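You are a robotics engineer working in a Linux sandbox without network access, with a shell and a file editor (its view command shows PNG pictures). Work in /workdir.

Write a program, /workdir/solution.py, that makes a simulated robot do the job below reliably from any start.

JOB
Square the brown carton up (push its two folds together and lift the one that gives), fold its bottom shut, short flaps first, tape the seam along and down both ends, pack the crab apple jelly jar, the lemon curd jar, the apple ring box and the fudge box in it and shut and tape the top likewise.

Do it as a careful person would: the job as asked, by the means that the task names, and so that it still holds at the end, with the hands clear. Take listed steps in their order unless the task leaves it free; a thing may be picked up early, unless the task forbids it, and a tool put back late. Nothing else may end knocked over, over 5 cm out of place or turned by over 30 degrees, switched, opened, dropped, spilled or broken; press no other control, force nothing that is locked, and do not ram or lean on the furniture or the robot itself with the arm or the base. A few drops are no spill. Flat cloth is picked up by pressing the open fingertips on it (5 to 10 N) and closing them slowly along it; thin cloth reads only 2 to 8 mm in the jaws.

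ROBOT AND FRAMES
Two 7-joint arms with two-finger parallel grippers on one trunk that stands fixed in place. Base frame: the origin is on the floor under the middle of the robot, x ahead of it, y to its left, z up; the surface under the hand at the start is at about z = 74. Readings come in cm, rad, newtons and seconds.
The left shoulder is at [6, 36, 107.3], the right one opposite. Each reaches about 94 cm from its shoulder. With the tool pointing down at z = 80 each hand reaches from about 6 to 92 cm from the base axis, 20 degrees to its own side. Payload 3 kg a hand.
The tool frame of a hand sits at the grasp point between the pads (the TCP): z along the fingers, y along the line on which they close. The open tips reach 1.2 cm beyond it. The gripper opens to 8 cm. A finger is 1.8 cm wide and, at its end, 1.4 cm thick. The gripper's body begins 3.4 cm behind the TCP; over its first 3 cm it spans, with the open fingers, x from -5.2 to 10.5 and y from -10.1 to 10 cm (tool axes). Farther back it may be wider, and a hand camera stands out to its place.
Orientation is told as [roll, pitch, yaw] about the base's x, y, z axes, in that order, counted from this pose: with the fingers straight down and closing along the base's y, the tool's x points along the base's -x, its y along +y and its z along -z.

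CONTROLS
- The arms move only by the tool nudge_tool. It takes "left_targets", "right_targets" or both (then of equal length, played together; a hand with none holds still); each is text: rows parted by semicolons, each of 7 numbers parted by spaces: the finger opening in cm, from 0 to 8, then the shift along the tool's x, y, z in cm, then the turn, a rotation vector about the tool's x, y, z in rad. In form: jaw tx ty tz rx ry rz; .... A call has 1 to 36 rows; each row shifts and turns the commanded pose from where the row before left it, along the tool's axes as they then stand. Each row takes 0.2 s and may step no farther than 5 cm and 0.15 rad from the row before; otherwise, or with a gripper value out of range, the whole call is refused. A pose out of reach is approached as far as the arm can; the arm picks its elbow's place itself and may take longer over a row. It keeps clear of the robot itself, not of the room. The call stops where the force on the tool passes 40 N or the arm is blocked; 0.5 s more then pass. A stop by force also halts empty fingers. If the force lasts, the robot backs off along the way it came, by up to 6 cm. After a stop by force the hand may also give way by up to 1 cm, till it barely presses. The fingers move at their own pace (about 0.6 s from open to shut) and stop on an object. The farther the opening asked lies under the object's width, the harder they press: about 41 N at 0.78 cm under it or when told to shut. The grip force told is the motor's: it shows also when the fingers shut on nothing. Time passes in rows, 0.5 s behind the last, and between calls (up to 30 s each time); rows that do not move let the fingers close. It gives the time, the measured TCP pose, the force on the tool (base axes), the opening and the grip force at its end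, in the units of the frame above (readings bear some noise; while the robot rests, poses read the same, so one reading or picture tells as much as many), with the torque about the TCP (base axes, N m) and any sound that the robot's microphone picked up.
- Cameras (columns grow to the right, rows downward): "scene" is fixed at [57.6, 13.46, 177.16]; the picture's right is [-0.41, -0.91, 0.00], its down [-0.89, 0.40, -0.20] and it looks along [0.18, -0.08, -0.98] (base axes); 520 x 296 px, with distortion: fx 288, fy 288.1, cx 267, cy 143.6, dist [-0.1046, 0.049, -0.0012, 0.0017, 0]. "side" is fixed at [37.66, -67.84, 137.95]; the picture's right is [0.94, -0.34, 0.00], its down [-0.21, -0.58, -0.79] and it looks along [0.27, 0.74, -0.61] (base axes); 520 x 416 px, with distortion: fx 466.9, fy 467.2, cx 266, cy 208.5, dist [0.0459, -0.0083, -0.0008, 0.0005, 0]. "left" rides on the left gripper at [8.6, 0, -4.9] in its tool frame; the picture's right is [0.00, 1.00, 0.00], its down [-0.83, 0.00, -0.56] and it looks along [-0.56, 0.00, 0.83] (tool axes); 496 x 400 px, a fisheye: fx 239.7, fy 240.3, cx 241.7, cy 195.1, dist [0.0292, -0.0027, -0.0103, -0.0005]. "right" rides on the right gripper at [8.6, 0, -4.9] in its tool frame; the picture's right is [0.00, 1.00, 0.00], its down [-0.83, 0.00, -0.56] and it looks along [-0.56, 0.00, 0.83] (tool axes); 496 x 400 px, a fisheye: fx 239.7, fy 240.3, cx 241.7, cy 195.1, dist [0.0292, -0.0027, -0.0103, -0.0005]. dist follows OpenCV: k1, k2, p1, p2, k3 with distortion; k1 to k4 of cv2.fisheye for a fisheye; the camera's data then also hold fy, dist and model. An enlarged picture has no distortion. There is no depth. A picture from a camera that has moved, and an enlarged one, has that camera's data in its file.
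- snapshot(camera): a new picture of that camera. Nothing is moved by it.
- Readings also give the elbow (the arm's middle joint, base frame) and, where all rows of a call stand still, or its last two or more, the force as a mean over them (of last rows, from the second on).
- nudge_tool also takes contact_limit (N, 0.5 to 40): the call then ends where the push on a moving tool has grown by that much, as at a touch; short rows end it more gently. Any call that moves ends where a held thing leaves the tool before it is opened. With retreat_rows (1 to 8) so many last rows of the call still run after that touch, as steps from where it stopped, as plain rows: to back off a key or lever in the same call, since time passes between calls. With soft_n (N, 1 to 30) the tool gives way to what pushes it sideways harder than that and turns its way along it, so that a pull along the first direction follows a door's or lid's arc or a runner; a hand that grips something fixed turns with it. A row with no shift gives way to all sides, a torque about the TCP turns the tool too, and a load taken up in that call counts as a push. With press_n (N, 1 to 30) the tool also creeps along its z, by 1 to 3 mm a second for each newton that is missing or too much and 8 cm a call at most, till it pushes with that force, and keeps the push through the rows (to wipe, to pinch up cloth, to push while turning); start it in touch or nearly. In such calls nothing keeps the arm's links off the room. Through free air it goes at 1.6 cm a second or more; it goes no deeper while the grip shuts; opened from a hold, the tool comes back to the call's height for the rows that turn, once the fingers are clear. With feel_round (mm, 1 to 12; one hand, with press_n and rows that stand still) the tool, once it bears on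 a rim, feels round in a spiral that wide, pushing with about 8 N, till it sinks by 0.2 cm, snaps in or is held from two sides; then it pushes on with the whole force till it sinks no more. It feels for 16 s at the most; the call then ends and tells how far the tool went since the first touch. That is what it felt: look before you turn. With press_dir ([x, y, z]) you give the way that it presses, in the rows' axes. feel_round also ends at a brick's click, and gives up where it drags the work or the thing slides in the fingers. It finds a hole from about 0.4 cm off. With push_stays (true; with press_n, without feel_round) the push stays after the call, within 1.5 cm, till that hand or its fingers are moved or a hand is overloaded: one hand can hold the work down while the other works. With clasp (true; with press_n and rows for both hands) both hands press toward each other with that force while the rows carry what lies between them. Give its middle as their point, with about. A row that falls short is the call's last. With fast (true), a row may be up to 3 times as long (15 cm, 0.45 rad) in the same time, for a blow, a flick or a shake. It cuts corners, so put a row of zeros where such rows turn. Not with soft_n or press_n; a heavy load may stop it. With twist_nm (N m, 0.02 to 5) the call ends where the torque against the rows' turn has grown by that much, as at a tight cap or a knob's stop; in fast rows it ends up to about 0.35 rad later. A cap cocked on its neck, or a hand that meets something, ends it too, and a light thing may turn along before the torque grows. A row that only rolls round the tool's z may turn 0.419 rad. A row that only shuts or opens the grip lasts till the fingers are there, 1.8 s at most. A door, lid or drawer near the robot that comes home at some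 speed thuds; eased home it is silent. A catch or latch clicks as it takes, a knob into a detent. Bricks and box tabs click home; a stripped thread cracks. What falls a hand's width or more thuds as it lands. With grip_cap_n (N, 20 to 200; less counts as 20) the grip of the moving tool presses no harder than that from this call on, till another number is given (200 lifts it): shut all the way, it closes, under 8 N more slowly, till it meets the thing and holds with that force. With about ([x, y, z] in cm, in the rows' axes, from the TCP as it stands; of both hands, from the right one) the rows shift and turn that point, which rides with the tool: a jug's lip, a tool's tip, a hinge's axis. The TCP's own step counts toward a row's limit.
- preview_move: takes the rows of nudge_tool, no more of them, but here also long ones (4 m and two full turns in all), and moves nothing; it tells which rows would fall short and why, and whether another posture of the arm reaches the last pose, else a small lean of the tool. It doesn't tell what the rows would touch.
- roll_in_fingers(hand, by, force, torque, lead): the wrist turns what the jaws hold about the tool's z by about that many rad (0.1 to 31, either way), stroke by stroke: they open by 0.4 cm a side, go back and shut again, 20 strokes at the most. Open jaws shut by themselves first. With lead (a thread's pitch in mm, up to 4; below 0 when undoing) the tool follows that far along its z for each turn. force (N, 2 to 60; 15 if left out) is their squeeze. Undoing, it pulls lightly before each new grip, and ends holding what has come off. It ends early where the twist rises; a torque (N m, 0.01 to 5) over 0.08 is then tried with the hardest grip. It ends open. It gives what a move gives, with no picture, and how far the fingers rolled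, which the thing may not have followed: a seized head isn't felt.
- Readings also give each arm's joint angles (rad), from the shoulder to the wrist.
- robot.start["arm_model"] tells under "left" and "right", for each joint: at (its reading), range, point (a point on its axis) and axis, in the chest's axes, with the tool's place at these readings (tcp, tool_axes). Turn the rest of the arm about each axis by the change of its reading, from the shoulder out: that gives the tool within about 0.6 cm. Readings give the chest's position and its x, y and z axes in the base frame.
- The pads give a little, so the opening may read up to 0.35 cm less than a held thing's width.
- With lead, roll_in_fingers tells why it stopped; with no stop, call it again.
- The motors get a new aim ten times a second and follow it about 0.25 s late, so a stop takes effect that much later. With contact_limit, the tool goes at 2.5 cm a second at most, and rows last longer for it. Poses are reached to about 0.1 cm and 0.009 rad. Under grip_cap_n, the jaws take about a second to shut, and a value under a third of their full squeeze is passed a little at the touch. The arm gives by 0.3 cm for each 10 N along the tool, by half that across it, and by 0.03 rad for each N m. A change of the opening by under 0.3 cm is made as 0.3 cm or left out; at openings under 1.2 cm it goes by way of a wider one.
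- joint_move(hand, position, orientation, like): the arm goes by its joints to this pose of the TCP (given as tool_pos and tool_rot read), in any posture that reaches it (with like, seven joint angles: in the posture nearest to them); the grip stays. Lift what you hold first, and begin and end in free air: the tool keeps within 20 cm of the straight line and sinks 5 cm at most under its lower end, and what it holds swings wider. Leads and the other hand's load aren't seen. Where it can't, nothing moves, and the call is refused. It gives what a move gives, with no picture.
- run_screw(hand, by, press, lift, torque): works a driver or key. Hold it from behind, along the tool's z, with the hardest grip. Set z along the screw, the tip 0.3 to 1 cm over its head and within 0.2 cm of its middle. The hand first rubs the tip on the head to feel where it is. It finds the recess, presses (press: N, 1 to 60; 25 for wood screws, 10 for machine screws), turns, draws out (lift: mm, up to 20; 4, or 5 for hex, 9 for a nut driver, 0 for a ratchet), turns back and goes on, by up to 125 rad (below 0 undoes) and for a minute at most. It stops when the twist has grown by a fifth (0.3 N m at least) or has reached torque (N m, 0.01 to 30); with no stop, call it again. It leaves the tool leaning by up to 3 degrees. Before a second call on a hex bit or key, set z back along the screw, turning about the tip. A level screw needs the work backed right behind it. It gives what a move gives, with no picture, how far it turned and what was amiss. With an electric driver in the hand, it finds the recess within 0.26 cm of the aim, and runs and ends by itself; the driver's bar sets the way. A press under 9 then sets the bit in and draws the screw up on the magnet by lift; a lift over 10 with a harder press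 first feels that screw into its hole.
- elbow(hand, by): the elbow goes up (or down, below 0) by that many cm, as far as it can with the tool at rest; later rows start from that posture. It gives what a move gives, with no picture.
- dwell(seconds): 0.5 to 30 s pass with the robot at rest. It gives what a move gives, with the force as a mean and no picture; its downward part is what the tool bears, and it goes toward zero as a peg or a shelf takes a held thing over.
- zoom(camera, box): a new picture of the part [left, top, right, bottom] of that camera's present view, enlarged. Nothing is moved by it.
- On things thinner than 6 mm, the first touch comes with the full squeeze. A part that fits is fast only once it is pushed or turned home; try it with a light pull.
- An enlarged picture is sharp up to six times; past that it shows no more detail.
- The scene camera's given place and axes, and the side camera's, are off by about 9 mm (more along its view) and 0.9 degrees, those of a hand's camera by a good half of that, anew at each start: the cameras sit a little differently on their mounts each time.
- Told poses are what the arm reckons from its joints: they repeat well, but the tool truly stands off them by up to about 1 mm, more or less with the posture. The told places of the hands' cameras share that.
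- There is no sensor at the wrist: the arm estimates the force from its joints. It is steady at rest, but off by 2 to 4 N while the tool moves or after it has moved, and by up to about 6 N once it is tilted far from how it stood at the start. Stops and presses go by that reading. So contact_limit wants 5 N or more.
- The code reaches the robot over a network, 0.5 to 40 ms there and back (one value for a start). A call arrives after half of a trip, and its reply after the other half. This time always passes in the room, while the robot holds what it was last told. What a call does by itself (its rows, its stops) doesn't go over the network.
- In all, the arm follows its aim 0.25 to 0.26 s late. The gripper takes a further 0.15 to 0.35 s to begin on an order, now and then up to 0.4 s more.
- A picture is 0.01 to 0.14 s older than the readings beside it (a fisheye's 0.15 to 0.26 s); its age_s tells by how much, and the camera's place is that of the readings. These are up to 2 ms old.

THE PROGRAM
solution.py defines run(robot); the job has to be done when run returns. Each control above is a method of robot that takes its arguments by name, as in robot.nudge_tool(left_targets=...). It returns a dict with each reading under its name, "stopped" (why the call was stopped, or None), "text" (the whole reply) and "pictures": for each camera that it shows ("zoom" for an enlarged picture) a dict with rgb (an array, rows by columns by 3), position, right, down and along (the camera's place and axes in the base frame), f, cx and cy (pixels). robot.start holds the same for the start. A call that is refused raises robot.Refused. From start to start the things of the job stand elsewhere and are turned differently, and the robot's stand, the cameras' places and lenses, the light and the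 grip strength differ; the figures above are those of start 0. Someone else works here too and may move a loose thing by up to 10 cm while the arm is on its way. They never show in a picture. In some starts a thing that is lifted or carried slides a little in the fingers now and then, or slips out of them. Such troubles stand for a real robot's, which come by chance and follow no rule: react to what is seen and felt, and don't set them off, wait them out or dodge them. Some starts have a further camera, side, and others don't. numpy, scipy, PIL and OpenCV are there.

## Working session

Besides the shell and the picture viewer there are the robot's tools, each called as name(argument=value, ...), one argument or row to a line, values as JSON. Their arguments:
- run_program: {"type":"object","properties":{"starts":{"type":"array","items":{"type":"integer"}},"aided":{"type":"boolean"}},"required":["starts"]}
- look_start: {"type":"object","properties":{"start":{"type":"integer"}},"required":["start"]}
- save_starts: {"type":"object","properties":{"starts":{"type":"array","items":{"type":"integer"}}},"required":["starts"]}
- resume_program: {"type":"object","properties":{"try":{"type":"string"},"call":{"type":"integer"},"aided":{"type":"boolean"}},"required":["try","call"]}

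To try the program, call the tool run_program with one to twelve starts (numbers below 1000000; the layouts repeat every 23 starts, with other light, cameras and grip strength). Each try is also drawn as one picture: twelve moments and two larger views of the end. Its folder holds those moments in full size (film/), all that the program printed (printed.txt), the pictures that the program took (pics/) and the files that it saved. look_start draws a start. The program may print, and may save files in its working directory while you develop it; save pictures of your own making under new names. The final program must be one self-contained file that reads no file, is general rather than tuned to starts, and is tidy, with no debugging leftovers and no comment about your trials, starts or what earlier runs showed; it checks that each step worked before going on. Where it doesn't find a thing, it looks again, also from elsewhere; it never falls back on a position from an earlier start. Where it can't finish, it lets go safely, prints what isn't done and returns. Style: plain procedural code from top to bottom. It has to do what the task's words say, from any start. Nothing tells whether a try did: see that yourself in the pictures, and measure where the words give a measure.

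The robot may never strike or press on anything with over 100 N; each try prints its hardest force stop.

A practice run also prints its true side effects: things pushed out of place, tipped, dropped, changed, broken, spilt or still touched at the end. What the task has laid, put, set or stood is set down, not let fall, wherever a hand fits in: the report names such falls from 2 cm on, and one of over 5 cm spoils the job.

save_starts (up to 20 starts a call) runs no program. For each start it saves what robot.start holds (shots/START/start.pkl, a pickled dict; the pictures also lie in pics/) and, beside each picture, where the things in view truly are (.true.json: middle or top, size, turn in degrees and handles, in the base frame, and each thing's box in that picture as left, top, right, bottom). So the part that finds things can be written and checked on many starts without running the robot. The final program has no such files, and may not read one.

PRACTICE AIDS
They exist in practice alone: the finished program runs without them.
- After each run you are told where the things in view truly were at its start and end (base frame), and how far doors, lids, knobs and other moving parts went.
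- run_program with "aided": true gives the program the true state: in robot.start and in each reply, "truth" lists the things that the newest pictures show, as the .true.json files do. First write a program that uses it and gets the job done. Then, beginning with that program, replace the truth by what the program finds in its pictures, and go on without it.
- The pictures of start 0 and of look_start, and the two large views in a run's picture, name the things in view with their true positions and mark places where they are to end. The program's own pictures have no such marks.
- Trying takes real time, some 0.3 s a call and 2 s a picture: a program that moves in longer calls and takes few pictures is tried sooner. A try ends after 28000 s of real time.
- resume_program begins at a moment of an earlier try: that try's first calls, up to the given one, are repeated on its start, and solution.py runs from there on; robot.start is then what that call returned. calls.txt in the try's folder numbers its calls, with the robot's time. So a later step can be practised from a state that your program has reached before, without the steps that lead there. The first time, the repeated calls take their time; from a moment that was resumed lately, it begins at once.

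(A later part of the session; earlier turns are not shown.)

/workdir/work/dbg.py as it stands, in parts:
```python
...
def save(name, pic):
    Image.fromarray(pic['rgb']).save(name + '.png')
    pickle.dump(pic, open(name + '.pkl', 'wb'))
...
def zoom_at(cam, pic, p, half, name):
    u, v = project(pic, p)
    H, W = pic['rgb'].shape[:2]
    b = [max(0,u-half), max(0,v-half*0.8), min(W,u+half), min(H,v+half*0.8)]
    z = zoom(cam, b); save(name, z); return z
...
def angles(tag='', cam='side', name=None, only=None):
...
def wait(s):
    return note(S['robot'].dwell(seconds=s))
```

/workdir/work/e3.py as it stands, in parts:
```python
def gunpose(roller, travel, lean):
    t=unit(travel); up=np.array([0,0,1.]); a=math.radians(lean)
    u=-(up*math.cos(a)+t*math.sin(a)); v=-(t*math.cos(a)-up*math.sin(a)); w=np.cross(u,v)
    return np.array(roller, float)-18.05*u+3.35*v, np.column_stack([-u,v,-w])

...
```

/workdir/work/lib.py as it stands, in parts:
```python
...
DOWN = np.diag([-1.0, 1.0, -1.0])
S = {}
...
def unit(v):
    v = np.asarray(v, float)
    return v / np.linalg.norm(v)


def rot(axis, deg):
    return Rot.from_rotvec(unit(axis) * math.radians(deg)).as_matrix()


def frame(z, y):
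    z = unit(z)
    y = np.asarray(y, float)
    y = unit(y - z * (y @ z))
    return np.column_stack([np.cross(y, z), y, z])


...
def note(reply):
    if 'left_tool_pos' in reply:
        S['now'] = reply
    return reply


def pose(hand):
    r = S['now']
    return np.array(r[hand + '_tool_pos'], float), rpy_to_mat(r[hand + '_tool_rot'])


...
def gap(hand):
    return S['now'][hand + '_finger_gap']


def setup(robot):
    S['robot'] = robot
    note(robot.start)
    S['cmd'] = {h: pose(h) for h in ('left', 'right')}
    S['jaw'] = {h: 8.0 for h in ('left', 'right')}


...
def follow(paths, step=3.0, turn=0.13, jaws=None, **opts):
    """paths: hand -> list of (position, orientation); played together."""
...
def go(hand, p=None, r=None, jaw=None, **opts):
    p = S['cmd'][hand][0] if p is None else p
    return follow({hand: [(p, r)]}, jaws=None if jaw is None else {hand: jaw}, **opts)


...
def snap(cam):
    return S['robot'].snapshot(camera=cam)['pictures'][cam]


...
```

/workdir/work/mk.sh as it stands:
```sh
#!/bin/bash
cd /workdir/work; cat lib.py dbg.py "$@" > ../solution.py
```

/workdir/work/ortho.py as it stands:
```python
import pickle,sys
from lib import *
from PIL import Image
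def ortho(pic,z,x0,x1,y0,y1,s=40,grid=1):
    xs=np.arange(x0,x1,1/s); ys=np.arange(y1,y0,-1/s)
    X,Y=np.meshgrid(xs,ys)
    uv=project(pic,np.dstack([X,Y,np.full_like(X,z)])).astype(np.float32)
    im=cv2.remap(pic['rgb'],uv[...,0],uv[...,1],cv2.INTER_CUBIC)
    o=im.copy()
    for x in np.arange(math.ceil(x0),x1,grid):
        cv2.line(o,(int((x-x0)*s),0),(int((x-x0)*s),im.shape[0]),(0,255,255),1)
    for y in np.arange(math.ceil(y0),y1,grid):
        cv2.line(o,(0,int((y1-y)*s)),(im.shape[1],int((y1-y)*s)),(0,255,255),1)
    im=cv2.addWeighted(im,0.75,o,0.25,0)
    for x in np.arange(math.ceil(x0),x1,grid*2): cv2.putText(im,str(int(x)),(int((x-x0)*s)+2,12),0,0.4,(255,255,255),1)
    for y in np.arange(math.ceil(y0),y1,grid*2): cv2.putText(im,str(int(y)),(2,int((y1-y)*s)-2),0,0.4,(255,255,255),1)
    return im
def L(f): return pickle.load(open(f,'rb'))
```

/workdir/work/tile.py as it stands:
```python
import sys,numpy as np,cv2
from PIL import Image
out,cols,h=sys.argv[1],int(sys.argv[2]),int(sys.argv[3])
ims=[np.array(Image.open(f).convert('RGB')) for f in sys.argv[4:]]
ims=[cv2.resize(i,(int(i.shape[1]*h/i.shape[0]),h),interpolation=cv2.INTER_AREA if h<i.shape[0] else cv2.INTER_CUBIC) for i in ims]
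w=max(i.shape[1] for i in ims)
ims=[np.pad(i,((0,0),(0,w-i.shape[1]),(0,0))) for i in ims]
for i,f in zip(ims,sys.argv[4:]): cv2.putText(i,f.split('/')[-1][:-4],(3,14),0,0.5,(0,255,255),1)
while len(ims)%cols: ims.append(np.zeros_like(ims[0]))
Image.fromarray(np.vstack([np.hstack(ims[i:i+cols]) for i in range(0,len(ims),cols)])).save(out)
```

run_program(
  starts=[19],
)

```text
start 19: the program ran to its end; ended at 40 s after 31 calls; force stops 0; side effects: preserves carton back is still touched; parcel gun is still touched; picture: runs/012_start19/film.png
truly, at the start (base frame, cm): brown carton middle [73.0, 7.5, 74.2], turned -90.0 degrees; crab apple jelly jar middle [56.5, 19.7, 77.1], turned 68.0 degrees; brown carton inside top [68.8, 7.5, 81.8], turned -90.0 degrees; lemon curd jar middle [60.6, -26.9, 77.1], turned -67.0 degrees; apple ring box middle [79.4, 26.6, 77.0], turned -119.0 degrees; fudge box middle [72.1, -30.3, 76.0], turned -144.0 degrees; brown carton left bottom flap middle [64.8, 10.5, 74.8], turned to 0.0 degrees (shut 90.0, open 0.0); brown carton back bottom flap middle [64.4, -7.5, 75.1], turned to 0.0 degrees (shut 90.0, open 0.0); red tape gun middle [72.9, 38.8, 76.9], turned 0.0 degrees; brown carton front bottom flap middle [64.4, 7.5, 74.2], turned to 0.0 degrees (shut 90.0, open 0.0); brown carton left wall middle [73.0, 10.5, 74.8], turned to 2.0 degrees (shut 90.0, open 0.0); brown carton back wall middle [73.0, -7.5, 75.1], turned to 178.0 degrees (shut 90.0, open 0.0); brown carton left top flap middle [81.2, 10.5, 74.8], turned to 0.0 degrees (shut 90.0, open 0.0); brown carton back top flap middle [81.6, -7.5, 75.1], turned to 0.0 degrees (shut 90.0, open 0.0); brown carton front top flap middle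 [81.6, 7.5, 74.2], turned to 0.0 degrees (shut 90.0, open 0.0)
truly, at the end (base frame, cm): brown carton middle [73.0, 7.5, 74.5], turned -90.0 degrees; crab apple jelly jar middle [56.5, 19.7, 77.1], turned 68.0 degrees; brown carton inside top [68.8, 7.2, 82.2], turned -90.0 degrees; lemon curd jar middle [60.6, -26.9, 77.1], turned -67.0 degrees; apple ring box middle [79.4, 26.6, 77.0], turned -119.0 degrees; fudge box middle [72.1, -30.3, 76.0], turned -144.0 degrees; brown carton right wall middle [73.1, -10.5, 74.2], turned to 2.0 degrees (shut 90.0, open 0.0); brown carton back wall middle [73.1, -7.5, 74.9], turned to 178.0 degrees (shut 90.0, open 0.0); red tape gun middle [70.5, 8.3, 96.2], turned -81.0 degrees; brown carton right bottom flap middle [64.8, -10.5, 74.2], turned to 0.0 degrees (shut 90.0, open 0.0); brown carton right top flap middle [81.3, -10.5, 74.2], turned to 0.0 degrees (shut 90.0, open 0.0); brown carton back bottom flap middle [64.4, -7.5, 74.9], turned to 0.0 degrees (shut 90.0, open 0.0); brown carton back top flap middle [81.7, -7.5, 74.9], turned to 0.0 degrees (shut 90.0, open 0.0); brown carton front bottom flap middle [64.4, 7.5, 74.5], turned to 0.0 degrees (shut 90.0, open 0.0); brown carton front top flap middle [81.7, 7.5, 74.5], turned to 0.0 degrees (shut 90.0, open 0.0); brown carton left wall middle [73.0, 10.5, 75.3], turned to 2.0 degrees (shut 90.0, open 0.0)
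truly, parts that move: brown carton left bottom flap turns from 90 (shut) to 0 (open) degrees: 0 at the start, 0 to 0.5 on the way, 0.3 at the end; brown carton back bottom flap turns from 90 (shut) to 0 (open) degrees: 0 at the start, 0 to 0 on the way, 0 at the end; brown carton front bottom flap turns from 90 (shut) to 0 (open) degrees: 0 at the start, -0.1 to 0 on the way, 0 at the end; brown carton left wall turns from 90 (shut) to 0 (open) degrees: 2 at the start, 2 to 2 on the way, 2 at the end; brown carton back wall turns from 90 (shut) to 0 (open) degrees: 178 at the start, 178 to 178 on the way, 178 at the end; brown carton left top flap turns from 90 (shut) to 0 (open) degrees: 0 at the start, 0 to 0 on the way, 0 at the end; brown carton back top flap turns from 90 (shut) to 0 (open) degrees: 0 at the start, 0 to 0 on the way, 0 at the end; brown carton front top flap turns from 90 (shut) to 0 (open) degrees: 0 at the start, 0 to 0 on the way, 0 at the end
7] M [-0.01, 0.06, 0.07] gap 8.01 0.2 q [0.122, 0.019, 0.082, 2.255, -0.002, 0.867, 0.206]
 3.99
right_grip_force: 0.0
right_joint angles: [0.124, 0.904, 0.23, 1.548, -0.274, 0.717, -1.094]
right_elbow: [35.28, -30.42, 120.52]
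right joints allow a turn about the tool's z of: [3.665, -2.793]
chest position: [-0.0, 0.0, 107.29]
chest axes: [[1.0, 0.0, 0.0], [0.0, 1.0, 0.0], [0.0, 0.0, 1.0]]
above t 24.7 stopped None
    left [60.76, 4.8, 96.11] [2.728, 1.569, -1.639] F [-4.0, 1.8, -3.0] M [0.07, -0.02, 0.44] gap 2.19 24.5 q [0.01, 0.417, 0.286, 2.211, 2.086, 1.19, 0.391]
    right [72.1, -13.96, 76.13] [-0.002, -0.003, 1.573] F [-3.4, -2.1, 8.0] M [0.17, 0.14, 0.17] gap 4.02 0.9 q [0.122, 0.909, 0.232, 1.545, -0.274, 0.717, -1.098]
76.6 [60.76, 4.78, 94.72] [-1.2, 0.0, -1.8] [0.16, 0.05, 0.25] 2.19 []
76.2 [60.78, 4.77, 94.57] [-1.9, 0.8, 5.9] [0.26, 0.0, 0.2] 2.19 []
75.9 [60.86, 4.75, 94.5] [-3.6, 1.2, 10.1] [0.15, -0.11, 0.3] 2.19 []
75.6 [60.82, 4.79, 94.36] [-2.8, 1.1, 12.2] [0.17, -0.2, 0.27] 2.19 []
1 [61.75, 5.04, 94.32] [-2.435, 1.553, -0.518] [-4.3, 0.3, 13.0] [0.06, -0.29, 0.33] 2.19 [-1.0, -1.9, 8.6]
2 [62.71, 5.38, 94.3] [-2.402, 1.553, -0.485] [-5.8, 1.0, 13.5] [0.23, -0.24, 0.33] 2.19 [-0.7, -1.7, 8.2]
4 [64.59, 6.13, 94.26] [-2.382, 1.552, -0.466] [-3.9, 0.2, 13.3] [0.12, -0.22, 0.14] 2.19 [-0.8, -1.9, 8.6]
8 [68.34, 7.52, 94.26] [-2.346, 1.555, -0.429] [-4.7, 0.2, 11.1] [0.22, -0.23, 0.32] 2.19 [-1.0, -1.8, 8.7]
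12 [72.08, 8.9, 94.2] [-2.368, 1.555, -0.452] [-4.5, 0.4, 9.9] [-0.01, -0.13, 0.27] 2.19 [-0.9, -1.8, 8.6]
time: 36.1
left_tool_pos: [72.08, 8.9, 94.2]
left_tool_rot: [-2.368, 1.555, -0.452]
left_contact_force: [-4.5, 0.4, 9.9]
left_moment: [-0.01, -0.13, 0.27]
left_finger_gap: 2.19
left_grip_force: 24.0
left_joint angles: [-0.014, 0.672, 0.209, 1.836, 1.922, 1.194, 0.531]
left_elbow: [32.01, 34.59, 127.0]
right_tool_pos: [72.12, -13.91, 76.5]
right_tool_rot: [-0.002, -0.002, 1.573]
right_contact_force: [-0.9, -1.8, 8.6]
right_still pressing with: 8
right_moment: [0.12, 0.16, 0.02]
right_finger_gap: 4.02
right_grip_force: 0.6
right_joint angles: [0.124, 0.902, 0.232, 1.545, -0.274, 0.724, -1.096]
right_elbow: [35.3, -30.39, 120.6]
left joints allow a turn about the tool's z of: [4.189, -1.571]
chest position: [-0.05, 0.0, 107.29]
chest axes: [[1.0, 0.0, 0.0005], [0.0, 1.0, 0.0], [-0.0005, 0.0, 1.0]]
78 [72.04, 8.92, 96.11] [-1.8, 1.0, -2.4] [0.15, -0.09, -0.09] 2.19
82 [72.11, 8.91, 100.06] [-1.8, 0.5, -2.8] [0.07, 0.02, -0.03] 2.19
```

```bash
cd /workdir/runs/012_start19; head -9 printed.txt | grep -v right | cut -c1-150; python3 ../../work/tile.py /workdir/work/t.png 3 400 lift.png turned.png turned_head.png down.png rolled.png lifted.png
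```

```text
gripped t 6.5 stopped None
    left [69.02, 37.06, 76.92] [0.0, 0.0, 0.0] F [3.2, 0.5, 0.0] M [-0.17, 0.37, 0.13] gap 2.19 23.7 q [-0.012, 0.712, -0.003, 1.871, 0.005, 0.557, -0
up t 11.6 stopped None
    left [65.97, 29.96, 100.02] [0.002, 0.0, 0.0] F [0.9, 0.5, -4.5] M [-0.04, 0.29, -0.1] gap 2.19 24.4 q [0.082, 0.234, 0.019, 1.953, -0.009, 0.955,
turned t 17.6 stopped None
    left [60.82, 4.81, 106.08] [2.511, 1.57, -1.853] F [-1.7, 0.9, -1.3] M [0.38, 0.15, 0.16] gap 2.19 24.0 q [0.007, 0.188, 0.305, 2.243, 2.068, 1.12
```

View /workdir/work/t.png

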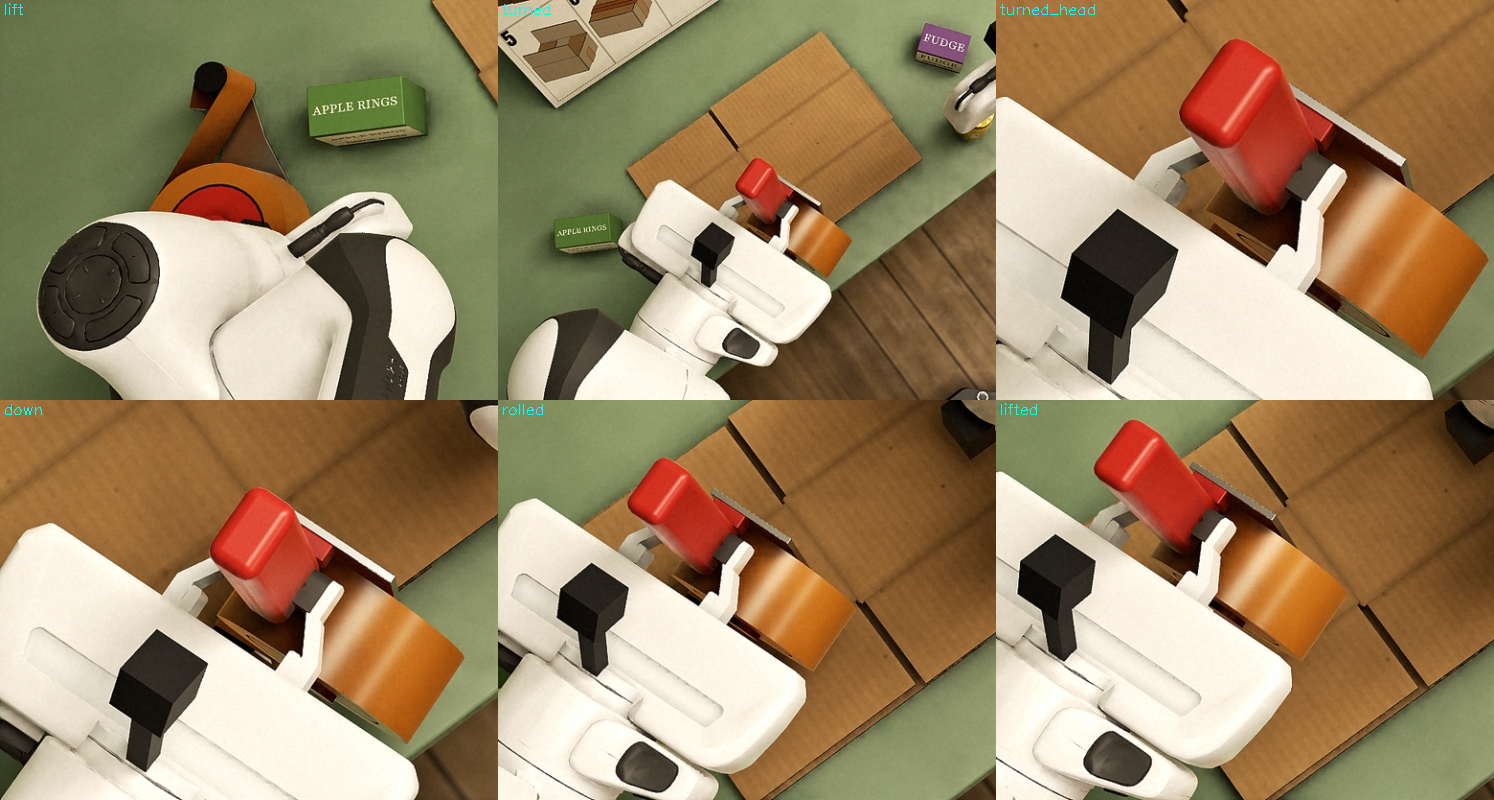

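```bash
cd /workdir/runs/012_start19; ls film; python3 -c "
from PIL import Image
im=Image.open('film.png'); print(im.size)
w,h=im.size
im.crop((0,int(h*0.5),w,h)).save('/workdir/work/t.png')"; cat calls.txt | awk '{printf "%s:%s:%s ",$1,$2,substr($4,1,2)}'
```

```text
00_0s.png
01_6s.png
02_6s.png
03_12s.png
04_18s.png
05_23s.png
06_23s.png
07_28s.png
08_34s.png
09_40s.png
10_40s.png
11_40s.png
(1280, 1000)
1:2.1:nu 2:3.9:nu 3:5.0:nu 4:6.5:dw 5:7.8:nu 6:7.8:zo 7:10.1:nu 8:11.6:dw 9:11.6:zo 10:16.1:nu 11:17.6:dw 12:17.6:zo 13:17.8:zo 14:21.0:nu 15:22.1:nu 16:22.8:nu 17:24.7:nu 18:26.2:nu 19:27.1:nu 20:27.9:nu 21:28.6:nu 22:28.6:zo 23:29.6:nu 24:30.5:nu 25:31.8:nu 26:34.0:nu 27:36.1:nu 28:36.1:zo 29:37.8:nu 30:39.9:nu 31:39.9:zo 
```

View /workdir/work/t.png

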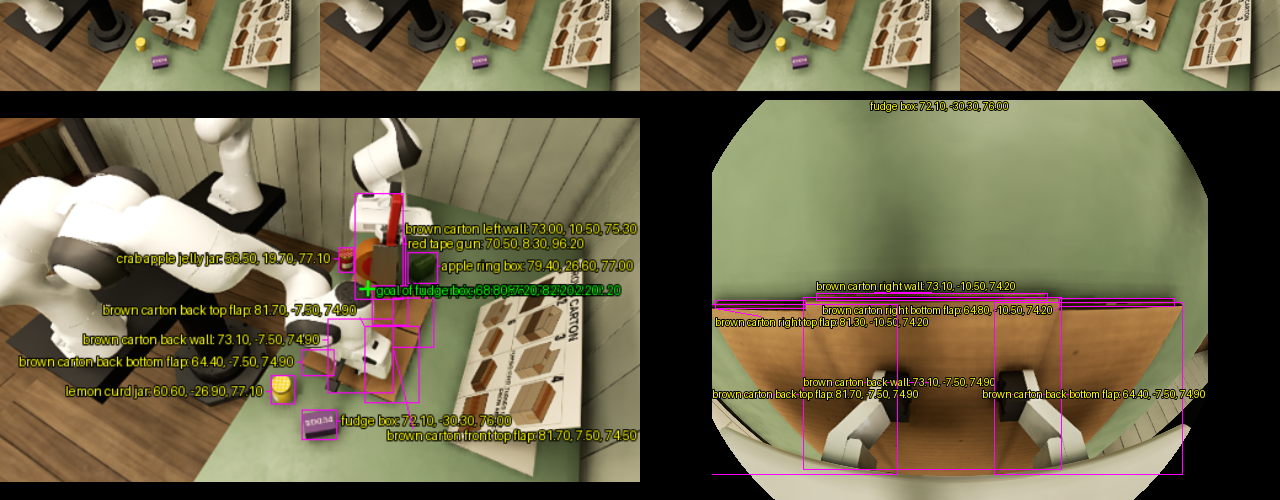

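```bash
cd /workdir; python3 - <<'E'
s=open('work/lib.py').read()
s=s.replace("""    note(robot.start)
""","""    note(robot.start)
    if 'left_tool_pos' not in robot.start:
        note(robot.dwell(seconds=0.5))
""").replace("S['jaw'] = {h: 8.0 for h in ('left', 'right')}","S['jaw'] = {h: 0.0 if S['now'][h + '_grip_force'] > 10 else min(8.0, round(gap(h), 1)) for h in ('left', 'right')}")
s+='''

CAM_AT = np.array([8.6, 0.0, -4.9])
CAM_ALONG = np.array([-0.56, 0.0, 0.83])


def aim(eye, target, side):
    """Tool pose that puts the hand's camera at eye, looking at target, with the picture's right along side."""
    r = frame(np.asarray(target, float) - eye, side) @ frame(CAM_ALONG, [0, 1, 0]).T
    return np.asarray(eye, float) - r @ CAM_AT, r
'''
open('work/lib.py','w').write(s)
s=open('work/e3.py').read()
open('work/gun0.py','w').write(s[:s.index('def run')])
E
cat > work/e4.py <<'E'


def watch(name, at, half=60):
    p = snap('right'); return zoom_at('right', p, at, half, name)

def run(robot):
    setup(robot)
    t = rot([0,0,1], 20) @ [1, 0, 0]
    go('right', [72, -14, 85], jaw=8)
    go('right', *aim([76, -16, 83], [73, 8, 80], [-1, 0, 0]))
    print(pose('right')[0])
    watch('w0', [72, 9, 79], 80)
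    a = np.array([64, 6, 0.])
    go('left', *gunpose(a + [0, 0, 80], t, -30))
    go('left', *gunpose(a + [0, 0, 76.3], t, -30), step=0.5)
    r = go('left', *gunpose(a + [0, 0, 75.8], t, -30), step=0.3); wait(1)
    print(r['left_contact_force'])
    watch('w1', [64, 6, 78], 50)
    r = go('left', *gunpose(a + 8 * t + [0, 0, 75.8], t, -30), step=0.5)
    print(r['left_contact_force'])
    watch('w2', [69, 8, 78], 60)
    r = go('left', *gunpose(a + 8 * t + [0, 0, 80], t, -30), step=0.5)
    print(r['left_contact_force'])
    watch('w3', [69, 8, 78], 60)
E
work/mk.sh gun0.py e4.py
```

```text
(no output)
```

resume_program(
  try="012_start19",
  call=30,
)

```text
start 19: the program ran to its end; ended at 57 s after 16 calls; force stops 0; side effects: parcel gun is still touched; picture: runs/013_start19/film.png
truly, at the start (base frame, cm): brown carton middle [73.0, 7.5, 74.2], turned -90.0 degrees; crab apple jelly jar middle [56.5, 19.7, 77.1], turned 68.0 degrees; brown carton inside top [68.8, 7.5, 81.8], turned -90.0 degrees; lemon curd jar middle [60.6, -26.9, 77.1], turned -67.0 degrees; apple ring box middle [79.4, 26.6, 77.0], turned -119.0 degrees; fudge box middle [72.1, -30.3, 76.0], turned -144.0 degrees; brown carton left bottom flap middle [64.8, 10.5, 74.8], turned to 0.0 degrees (shut 90.0, open 0.0); brown carton back bottom flap middle [64.4, -7.5, 75.1], turned to 0.0 degrees (shut 90.0, open 0.0); red tape gun middle [72.9, 38.8, 76.9], turned 0.0 degrees; brown carton front bottom flap middle [64.4, 7.5, 74.2], turned to 0.0 degrees (shut 90.0, open 0.0); brown carton left wall middle [73.0, 10.5, 74.8], turned to 2.0 degrees (shut 90.0, open 0.0); brown carton back wall middle [73.0, -7.5, 75.1], turned to 178.0 degrees (shut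 90.0, open 0.0); brown carton left top flap middle [81.2, 10.5, 74.8], turned to 0.0 degrees (shut 90.0, open 0.0); brown carton back top flap middle [81.6, -7.5, 75.1], turned to 0.0 degrees (shut 90.0, open 0.0); brown carton front top flap middle [81.6, 7.5, 74.2], turned to 0.0 degrees (shut 90.0, open 0.0)
truly, at the end (base frame, cm): brown carton middle [73.0, 7.5, 74.2], turned -90.0 degrees; crab apple jelly jar middle [56.5, 19.7, 77.1], turned 68.0 degrees; brown carton inside top [68.8, 7.5, 81.8], turned -90.0 degrees; lemon curd jar middle [60.6, -26.9, 77.1], turned -67.0 degrees; apple ring box middle [79.4, 26.6, 77.0], turned -119.0 degrees; fudge box middle [72.1, -30.3, 76.0], turned -144.0 degrees; red tape gun middle [60.7, 4.8, 89.7], turned 19.0 degrees; brown carton back wall middle [73.0, -7.5, 75.1], turned to 178.0 degrees (shut 90.0, open 0.0); brown carton back top flap middle [81.7, -7.5, 75.1], turned to 0.0 degrees (shut 90.0, open 0.0); brown carton back bottom flap middle [64.4, -7.5, 75.1], turned to 0.0 degrees (shut 90.0, open 0.0); brown carton front top flap middle [81.7, 7.5, 74.2], turned to 0.0 degrees (shut 90.0, open 0.0); brown carton front bottom flap middle [64.4, 7.5, 74.2], turned to 0.0 degrees (shut 90.0, open 0.0); brown carton left bottom flap middle [64.8, 10.5, 74.8], turned to 0.3 degrees (shut 90.0, open 0.0); brown carton left wall middle [73.0, 10.5, 74.8], turned to 2.0 degrees (shut 90.0, open 0.0); brown carton left top flap middle [81.3, 10.5, 74.8], turned to 0.0 degrees (shut 90.0, open 0.0); carton leaflet middle [108.9, 0.0, 87.3], turned -90.0 degrees
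truly, parts that move: brown carton left bottom flap turns from 90 (shut) to 0 (open) degrees: 0 at the start, 0 to 0.5 on the way, 0.3 at the end; brown carton back bottom flap turns from 90 (shut) to 0 (open) degrees: 0 at the start, 0 to 0 on the way, 0 at the end; brown carton front bottom flap turns from 90 (shut) to 0 (open) degrees: 0 at the start, -0.1 to 0 on the way, 0 at the end; brown carton left wall turns from 90 (shut) to 0 (open) degrees: 2 at the start, 2 to 2 on the way, 2 at the end; brown carton back wall turns from 90 (shut) to 0 (open) degrees: 178 at the start, 178 to 178 on the way, 178 at the end; brown carton left top flap turns from 90 (shut) to 0 (open) degrees: 0 at the start, 0 to 0 on the way, 0 at the end; brown carton back top flap turns from 90 (shut) to 0 (open) degrees: 0 at the start, 0 to 0 on the way, 0 at the end; brown carton front top flap turns from 90 (shut) to 0 (open) degrees: 0 at the start, 0 to 0 on the way, 0 at the end
[74.92 -6.71 85.88]
[-2.3, 1.3, 4.8]
[-3.8, 1.9, 2.5]
[-1.7, 0.4, -3.1]
```

```bash
cd /workdir/runs/013_start19; python3 ../../work/tile.py /workdir/work/t.png 4 400 w0.png w1.png w2.png w3.png
```

```text
(no output)
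```

View /workdir/work/t.png

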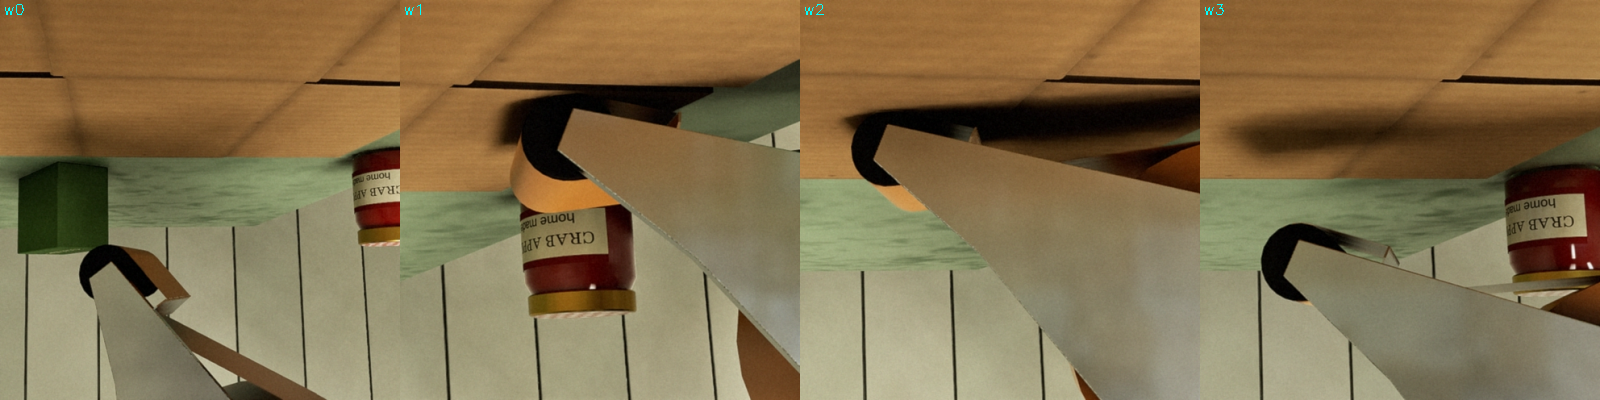

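```bash
cd /workdir; cat > work/e4.py <<'E'


def watch(name, at, half=60):
    p = snap('right'); return zoom_at('right', p, at, half, name)

def stroke(name, a, t, lean, d, z):
    a = np.array([a[0], a[1], 0.])
    go('left', *gunpose(a + [0, 0, 81], t, lean))
    go('left', *gunpose(a + [0, 0, z + 0.6], t, lean), step=1)
    r = go('left', *gunpose(a + [0, 0, z], t, lean), step=0.3); wait(1)
    f = r['left_contact_force']
    r = go('left', *gunpose(a + d * t + [0, 0, z], t, lean), step=0.7)
    print(name, f, r['left_contact_force'], r['left_moment'], r['left_finger_gap'])
    r = go('left', *gunpose(a + d * t + [0, 0, 79], t, lean), step=0.7)
    watch(name, a + d * t / 2 + [0, 0, 77], 70)

def run(robot):
    setup(robot)
    t = rot([0,0,1], 20) @ [1, 0, 0]
    go('right', [72, -14, 85], jaw=8)
    go('right', *aim([72, -18, 86], [70, 8, 78], [-1, 0, 0]))
    stroke('w0', [64, 6], t, 45, 8, 75.2)
    stroke('w1', [72, 9], t, 20, -8, 75.6)
    stroke('w2', [69, 10.5], np.array([1., 0, 0]), 20, 7, 75.6)
    stroke('w3', [61.5, -6], rot([0,0,1], 80) @ [1, 0, 0], 20, 7, 75.9)
E
work/mk.sh gun0.py e4.py
```

```text
(no output)
```

resume_program(
  try="012_start19",
  call=30,
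)

```text
start 19: the program ran to its end; ended at 87 s after 34 calls; force stops 0; side effects: parcel gun is still touched; picture: runs/014_start19/film.png
truly, at the start (base frame, cm): brown carton middle [73.0, 7.5, 74.2], turned -90.0 degrees; crab apple jelly jar middle [56.5, 19.7, 77.1], turned 68.0 degrees; brown carton inside top [68.8, 7.5, 81.8], turned -90.0 degrees; lemon curd jar middle [60.6, -26.9, 77.1], turned -67.0 degrees; apple ring box middle [79.4, 26.6, 77.0], turned -119.0 degrees; fudge box middle [72.1, -30.3, 76.0], turned -144.0 degrees; brown carton left bottom flap middle [64.8, 10.5, 74.8], turned to 0.0 degrees (shut 90.0, open 0.0); brown carton back bottom flap middle [64.4, -7.5, 75.1], turned to 0.0 degrees (shut 90.0, open 0.0); red tape gun middle [72.9, 38.8, 76.9], turned 0.0 degrees; brown carton front bottom flap middle [64.4, 7.5, 74.2], turned to 0.0 degrees (shut 90.0, open 0.0); brown carton left wall middle [73.0, 10.5, 74.8], turned to 2.0 degrees (shut 90.0, open 0.0); brown carton back wall middle [73.0, -7.5, 75.1], turned to 178.0 degrees (shut 90.0, open 0.0); brown carton left top flap middle [81.2, 10.5, 74.8], turned to 0.0 degrees (shut 90.0, open 0.0); brown carton back top flap middle [81.6, -7.5, 75.1], turned to 0.0 degrees (shut 90.0, open 0.0); brown carton front top flap middle [81.6, 7.5, 74.2], turned to 0.0 degrees (shut 90.0, open 0.0)
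truly, at the end (base frame, cm): crab apple jelly jar middle [56.5, 19.7, 77.1], turned 68.0 degrees; brown carton inside top [68.8, 7.5, 81.9], turned -90.0 degrees; lemon curd jar middle [60.6, -26.9, 77.1], turned -67.0 degrees; apple ring box middle [79.4, 26.6, 77.0], turned -119.0 degrees; fudge box middle [72.1, -30.3, 76.0], turned -144.0 degrees; red tape gun middle [62.4, -0.1, 92.7], turned -97.0 degrees; brown carton back wall middle [73.0, -7.5, 75.1], turned to 178.0 degrees (shut 90.0, open 0.0); brown carton back bottom flap middle [64.4, -7.5, 75.1], turned to 0.5 degrees (shut 90.0, open 0.0); brown carton back top flap middle [81.7, -7.5, 75.1], turned to 0.0 degrees (shut 90.0, open 0.0); brown carton front bottom flap middle [64.4, 7.5, 74.2], turned to 0.1 degrees (shut 90.0, open 0.0); brown carton left bottom flap middle [64.8, 10.5, 74.8], turned to 0.3 degrees (shut 90.0, open 0.0); brown carton left wall middle [73.0, 10.5, 74.8], turned to 2.0 degrees (shut 90.0, open 0.0); brown carton front top flap middle [81.7, 7.5, 74.2], turned to 0.0 degrees (shut 90.0, open 0.0); brown carton left top flap middle [81.3, 10.5, 74.8], turned to 0.0 degrees (shut 90.0, open 0.0); carton leaflet middle [108.9, 0.0, 87.3], turned -90.0 degrees
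truly, parts that move: brown carton left bottom flap turns from 90 (shut) to 0 (open) degrees: 0 at the start, 0 to 0.5 on the way, 0.3 at the end; brown carton back bottom flap turns from 90 (shut) to 0 (open) degrees: 0 at the start, 0 to 0.6 on the way, 0.5 at the end; brown carton front bottom flap turns from 90 (shut) to 0 (open) degrees: 0 at the start, 0 to 0.1 on the way, 0.1 at the end; brown carton left wall turns from 90 (shut) to 0 (open) degrees: 2 at the start, 2 to 2 on the way, 2 at the end; brown carton back wall turns from 90 (shut) to 0 (open) degrees: 178 at the start, 178 to 178 on the way, 178 at the end; brown carton left top flap turns from 90 (shut) to 0 (open) degrees: 0 at the start, 0 to 0 on the way, 0 at the end; brown carton back top flap turns from 90 (shut) to 0 (open) degrees: 0 at the start, 0 to 0 on the way, 0 at the end; brown carton front top flap turns from 90 (shut) to 0 (open) degrees: 0 at the start, 0 to 0 on the way, 0 at the end
w0 [-1.4, 0.9, 7.3] [-4.3, 1.3, 3.5] [-0.33, 0.58, 0.32] 2.25
w1 [-2.9, 1.7, 9.3] [-0.2, 1.9, 11.2] [0.25, 0.13, 0.14] 2.19
w2 [-3.9, 1.4, 7.5] [-2.6, 3.2, 8.2] [-0.06, 0.51, 0.15] 2.19
SHORT ['left hand out of reach, approached as far as the arm can: row 8 (row 8: joint 5 at its end (1 is at the shoulder); short by 1.6 cm and 0.105 rad)']
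SHORT ['left hand out of reach, approached as far as the arm can: row 1 (row 1: joint 5 at its end (1 is at the shoulder); short by 0.7 cm and 0.035 rad)']
w3 [-3.1, 31.2, 14.8] [-3.0, -0.7, 12.0] [-0.55, 0.04, 0.14] 2.31
SHORT ['left hand out of reach, approached as far as the arm can: row 5 (row 5: joint 2, 5 at its end (1 is at the shoulder); short by 0.8 cm and 0.017 rad)']
```

```bash
cd /workdir/runs/014_start19; python3 ../../work/tile.py /workdir/work/t.png 4 400 w0.png w1.png w2.png w3.png
```

```text
(no output)
```

View /workdir/work/t.png

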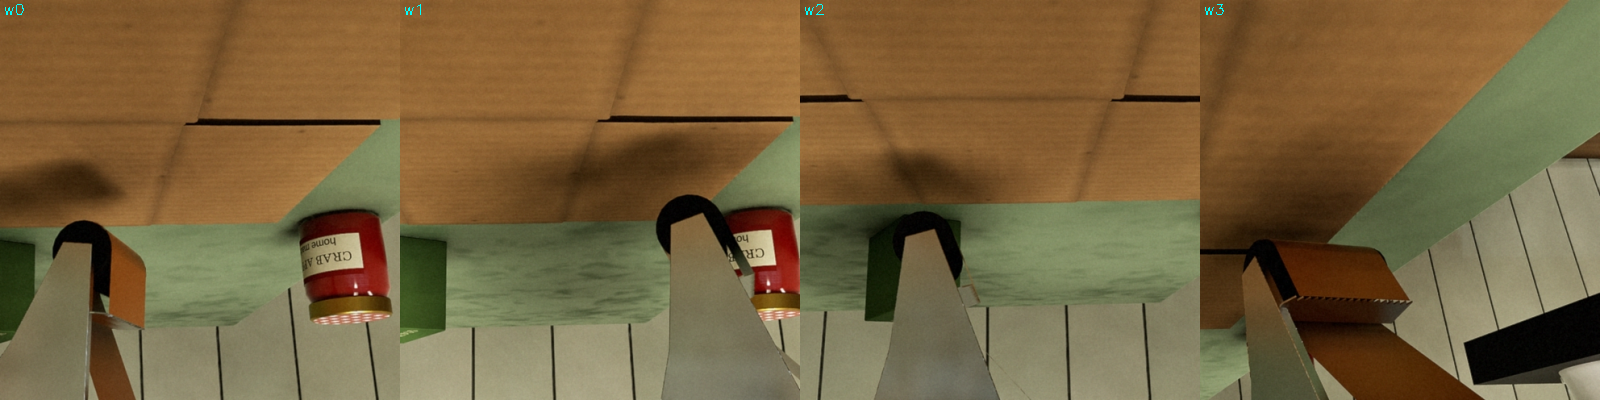

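```bash
cd /workdir
cat > work/sq0.py <<'E'


RL0, RR0 = rot([0,0,1], -90) @ DOWN, rot([0,0,1], 90) @ DOWN
edge = np.array([-0.88, 0, 1.2])
X, YL = 73, 18
def L(dy, z, lean=0):
    R = rot([1,0,0], -lean) @ RL0
    return np.array([X, YL + dy, 74 + z]) - R @ edge, R
def R(th, pre, lean=0, down=0.0, up=0.0):
    M = rot([1,0,0], lean) @ RR0
    a = math.radians(th)
    n = np.array([0, -math.sin(a), -math.cos(a)])
    fold = np.array([X, YL - 21 - 15 * math.cos(a), 74.37 + 15 * math.sin(a)])
    p = fold + (0.35 * n if down else 0) + down * M[:, 2]
    if down:
        p = p + n * max(0, 0.35 - (p - fold) @ n)
    d = unit(np.array([X, YL, 74.35]) - fold)
    return p + pre * d - M @ edge + [0, 0, up], M
def open_up(top=80):
    follow({'left': [L(1.5, 10), L(1.5, 1.5)], 'right': [R(2, -1.5, up=10), R(2, -1.5, up=1.5)]}, jaws={'left': 4, 'right': 4})
    follow({'left': [L(1.5, .3), L(-1.5, .3)], 'right': [R(2, -1.5), R(2, 1.5)]}, step=0.3)
    ths = np.arange(4, top + 1, 2)
    I = np.interp
    pre = lambda t: I(t, [2, 8, 20, 34], [1.5, 1.5, 0.7, 0.0])
    ll = lambda t: I(t, [30, 80], [0, 32])
    follow({'left': [L(-pre(t) + I(t, [30, 80], [0, 0.1]), 0.3 + 1.76 * math.sin(math.radians(ll(t))) + I(t, [60, 80], [0, 0.8]), ll(t)) for t in ths],
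            'right': [R(t, pre(t), I(t, [24, 60], [0, 30]), I(t, [24, 50], [0, 1.0])) for t in ths]})
E
cat > work/e2.py <<'E'


def run(robot):
    setup(robot)
    open_up(80)
    angles('80', name='a80')
    for t in (74, 68, 62, 56, 50, 44):
        go('right', *R(t, 0, 30, 1.0), step=0.5)
        angles('back %d' % t)
    go('right', S['cmd']['right'][0] + [0, -4, 2], step=0.5)
    wait(3)
    angles('free', name='free')
E
work/mk.sh sq0.py e2.py
```

```text
(no output)
```

run_program(
  starts=[19],
  aided=true,
)

```text
start 19: the program ran to its end; ended at 29 s after 20 calls; force stops 1, the hardest at 104 N; side effects: none; picture: runs/015_start19/film.png
truly, at the start (base frame, cm): brown carton middle [73.0, 7.5, 74.2], turned -90.0 degrees; crab apple jelly jar middle [56.5, 19.7, 77.1], turned 68.0 degrees; brown carton inside top [68.8, 7.5, 81.8], turned -90.0 degrees; lemon curd jar middle [60.6, -26.9, 77.1], turned -67.0 degrees; apple ring box middle [79.4, 26.6, 77.0], turned -119.0 degrees; fudge box middle [72.1, -30.3, 76.0], turned -144.0 degrees; brown carton left bottom flap middle [64.8, 10.5, 74.8], turned to 0.0 degrees (shut 90.0, open 0.0); brown carton back bottom flap middle [64.4, -7.5, 75.1], turned to 0.0 degrees (shut 90.0, open 0.0); red tape gun middle [72.9, 38.8, 76.9], turned 0.0 degrees; brown carton front bottom flap middle [64.4, 7.5, 74.2], turned to 0.0 degrees (shut 90.0, open 0.0); brown carton left wall middle [73.0, 10.5, 74.8], turned to 2.0 degrees (shut 90.0, open 0.0); brown carton back wall middle [73.0, -7.5, 75.1], turned to 178.0 degrees (shut 90.0, open 0.0); brown carton left top flap middle [81.2, 10.5, 74.8], turned to 0.0 degrees (shut 90.0, open 0.0); brown carton back top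 flap middle [81.6, -7.5, 75.1], turned to 0.0 degrees (shut 90.0, open 0.0); brown carton front top flap middle [81.6, 7.5, 74.2], turned to 0.0 degrees (shut 90.0, open 0.0)
truly, at the end (base frame, cm): brown carton middle [74.0, 8.6, 74.2], turned -91.0 degrees; crab apple jelly jar middle [56.5, 19.7, 77.1], turned 68.0 degrees; brown carton inside top [69.7, 8.7, 81.8], turned -91.0 degrees; lemon curd jar middle [60.6, -26.9, 77.1], turned -67.0 degrees; apple ring box middle [70.5, 27.7, 77.7], turned -120.0 degrees; fudge box middle [72.1, -30.3, 76.0], turned -144.0 degrees; brown carton left wall middle [74.1, 12.5, 78.0], turned to 27.7 degrees (shut 90.0, open 0.0); brown carton left bottom flap middle [65.8, 12.7, 78.0], turned to 0.1 degrees (shut 90.0, open 0.0); brown carton left top flap middle [82.3, 12.3, 78.0], turned to 0.1 degrees (shut 90.0, open 0.0); brown carton right wall middle [73.5, -8.7, 77.7], turned to 27.7 degrees (shut 90.0, open 0.0); brown carton back wall middle [73.6, -4.7, 81.5], turned to 152.3 degrees (shut 90.0, open 0.0); brown carton front bottom flap middle [65.3, 8.8, 74.2], turned to 0.0 degrees (shut 90.0, open 0.0); brown carton front top flap middle [82.6, 8.4, 74.2], turned to 0.0 degrees (shut 90.0, open 0.0); brown carton right bottom flap middle [65.3, -8.4, 77.7], turned to 0.0 degrees (shut 90.0, open 0.0); brown carton right top flap middle [81.8, -8.8, 77.7], turned to 0.0 degrees (shut 90.0, open 0.0); brown carton back bottom flap middle [65.0, -4.5, 81.5], turned to 0.0 degrees (shut 90.0, open 0.0)
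truly, parts that move: brown carton left bottom flap turns from 90 (shut) to 0 (open) degrees: 0 at the start, 0 to 0.1 on the way, 0.1 at the end; brown carton back bottom flap turns from 90 (shut) to 0 (open) degrees: 0 at the start, 0 to 0 on the way, 0 at the end; brown carton front bottom flap turns from 90 (shut) to 0 (open) degrees: 0 at the start, 0 to 0.1 on the way, 0 at the end; brown carton left wall turns from 90 (shut) to 0 (open) degrees: 2 at the start, 2 to 77.9 on the way, 27.7 at the end; brown carton back wall turns from 90 (shut) to 0 (open) degrees: 178 at the start, 102.1 to 178 on the way, 152.3 at the end; brown carton left top flap turns from 90 (shut) to 0 (open) degrees: 0 at the start, 0 to 0.1 on the way, 0.1 at the end; brown carton back top flap turns from 90 (shut) to 0 (open) degrees: 0 at the start, 0 to 0 on the way, 0 at the end; brown carton front top flap turns from 90 (shut) to 0 (open) degrees: 0 at the start, 0 to 0 on the way, 0 at the end
80 stopped in row 2 (left hand): the force on the tool passed its limit at 104 N (the readings are from after the stop); the commanded pose is now the measured one baw=102 lw=78 ([73.9, 8.6, 76.0], -92.0, 10) | L [74.1, 20.3, 78.5] [2.9, 3.4, 2.6] R [73.3, -8.9, 88.9] [1.8, -1.8, 1.3]
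back 74  baw=103 lw=77 ([73.9, 8.6, 75.9], -91.0, 10) | L [74.1, 20.3, 78.6] [-0.8, 3.2, -0.7] R [73.2, -8.9, 88.8] [3.2, -6.6, 7.1]
back 68  baw=109 lw=71 ([73.9, 8.7, 75.9], -91.0, 10) | L [74.1, 20.3, 78.6] [-0.9, 3.8, -0.3] R [73.1, -10.1, 88.2] [1.4, -5.5, 6.6]
back 62  baw=115 lw=65 ([73.9, 8.7, 75.9], -91.0, 10) | L [74.1, 20.4, 78.6] [-1.0, 3.8, -0.2] R [73.0, -11.5, 87.4] [0.5, -5.0, 4.1]
back 56  baw=120 lw=60 ([73.9, 8.7, 75.9], -91.0, 10) | L [74.1, 20.4, 78.6] [-1.1, 3.8, 0.1] R [73.0, -12.6, 86.5] [-0.6, -4.6, 1.6]
back 50  baw=127 lw=53 ([73.9, 8.7, 75.9], -91.0, 10) | L [74.1, 20.4, 78.6] [-1.1, 3.9, 0.1] R [73.0, -13.8, 85.4] [0.9, -4.8, 0.0]
back 44  baw=133 lw=47 ([73.9, 8.7, 75.9], -91.0, 10) | L [74.1, 20.3, 78.6] [-0.6, 2.7, -0.1] R [72.9, -14.9, 84.2] [2.0, -2.7, -1.3]
free  baw=152 lw=28 ([74.0, 8.6, 74.2], -91.0, 0) | L [74.1, 20.2, 78.6] [-0.1, 1.0, 1.2] R [72.9, -18.8, 86.1] [-0.1, -0.1, -1.8]
```

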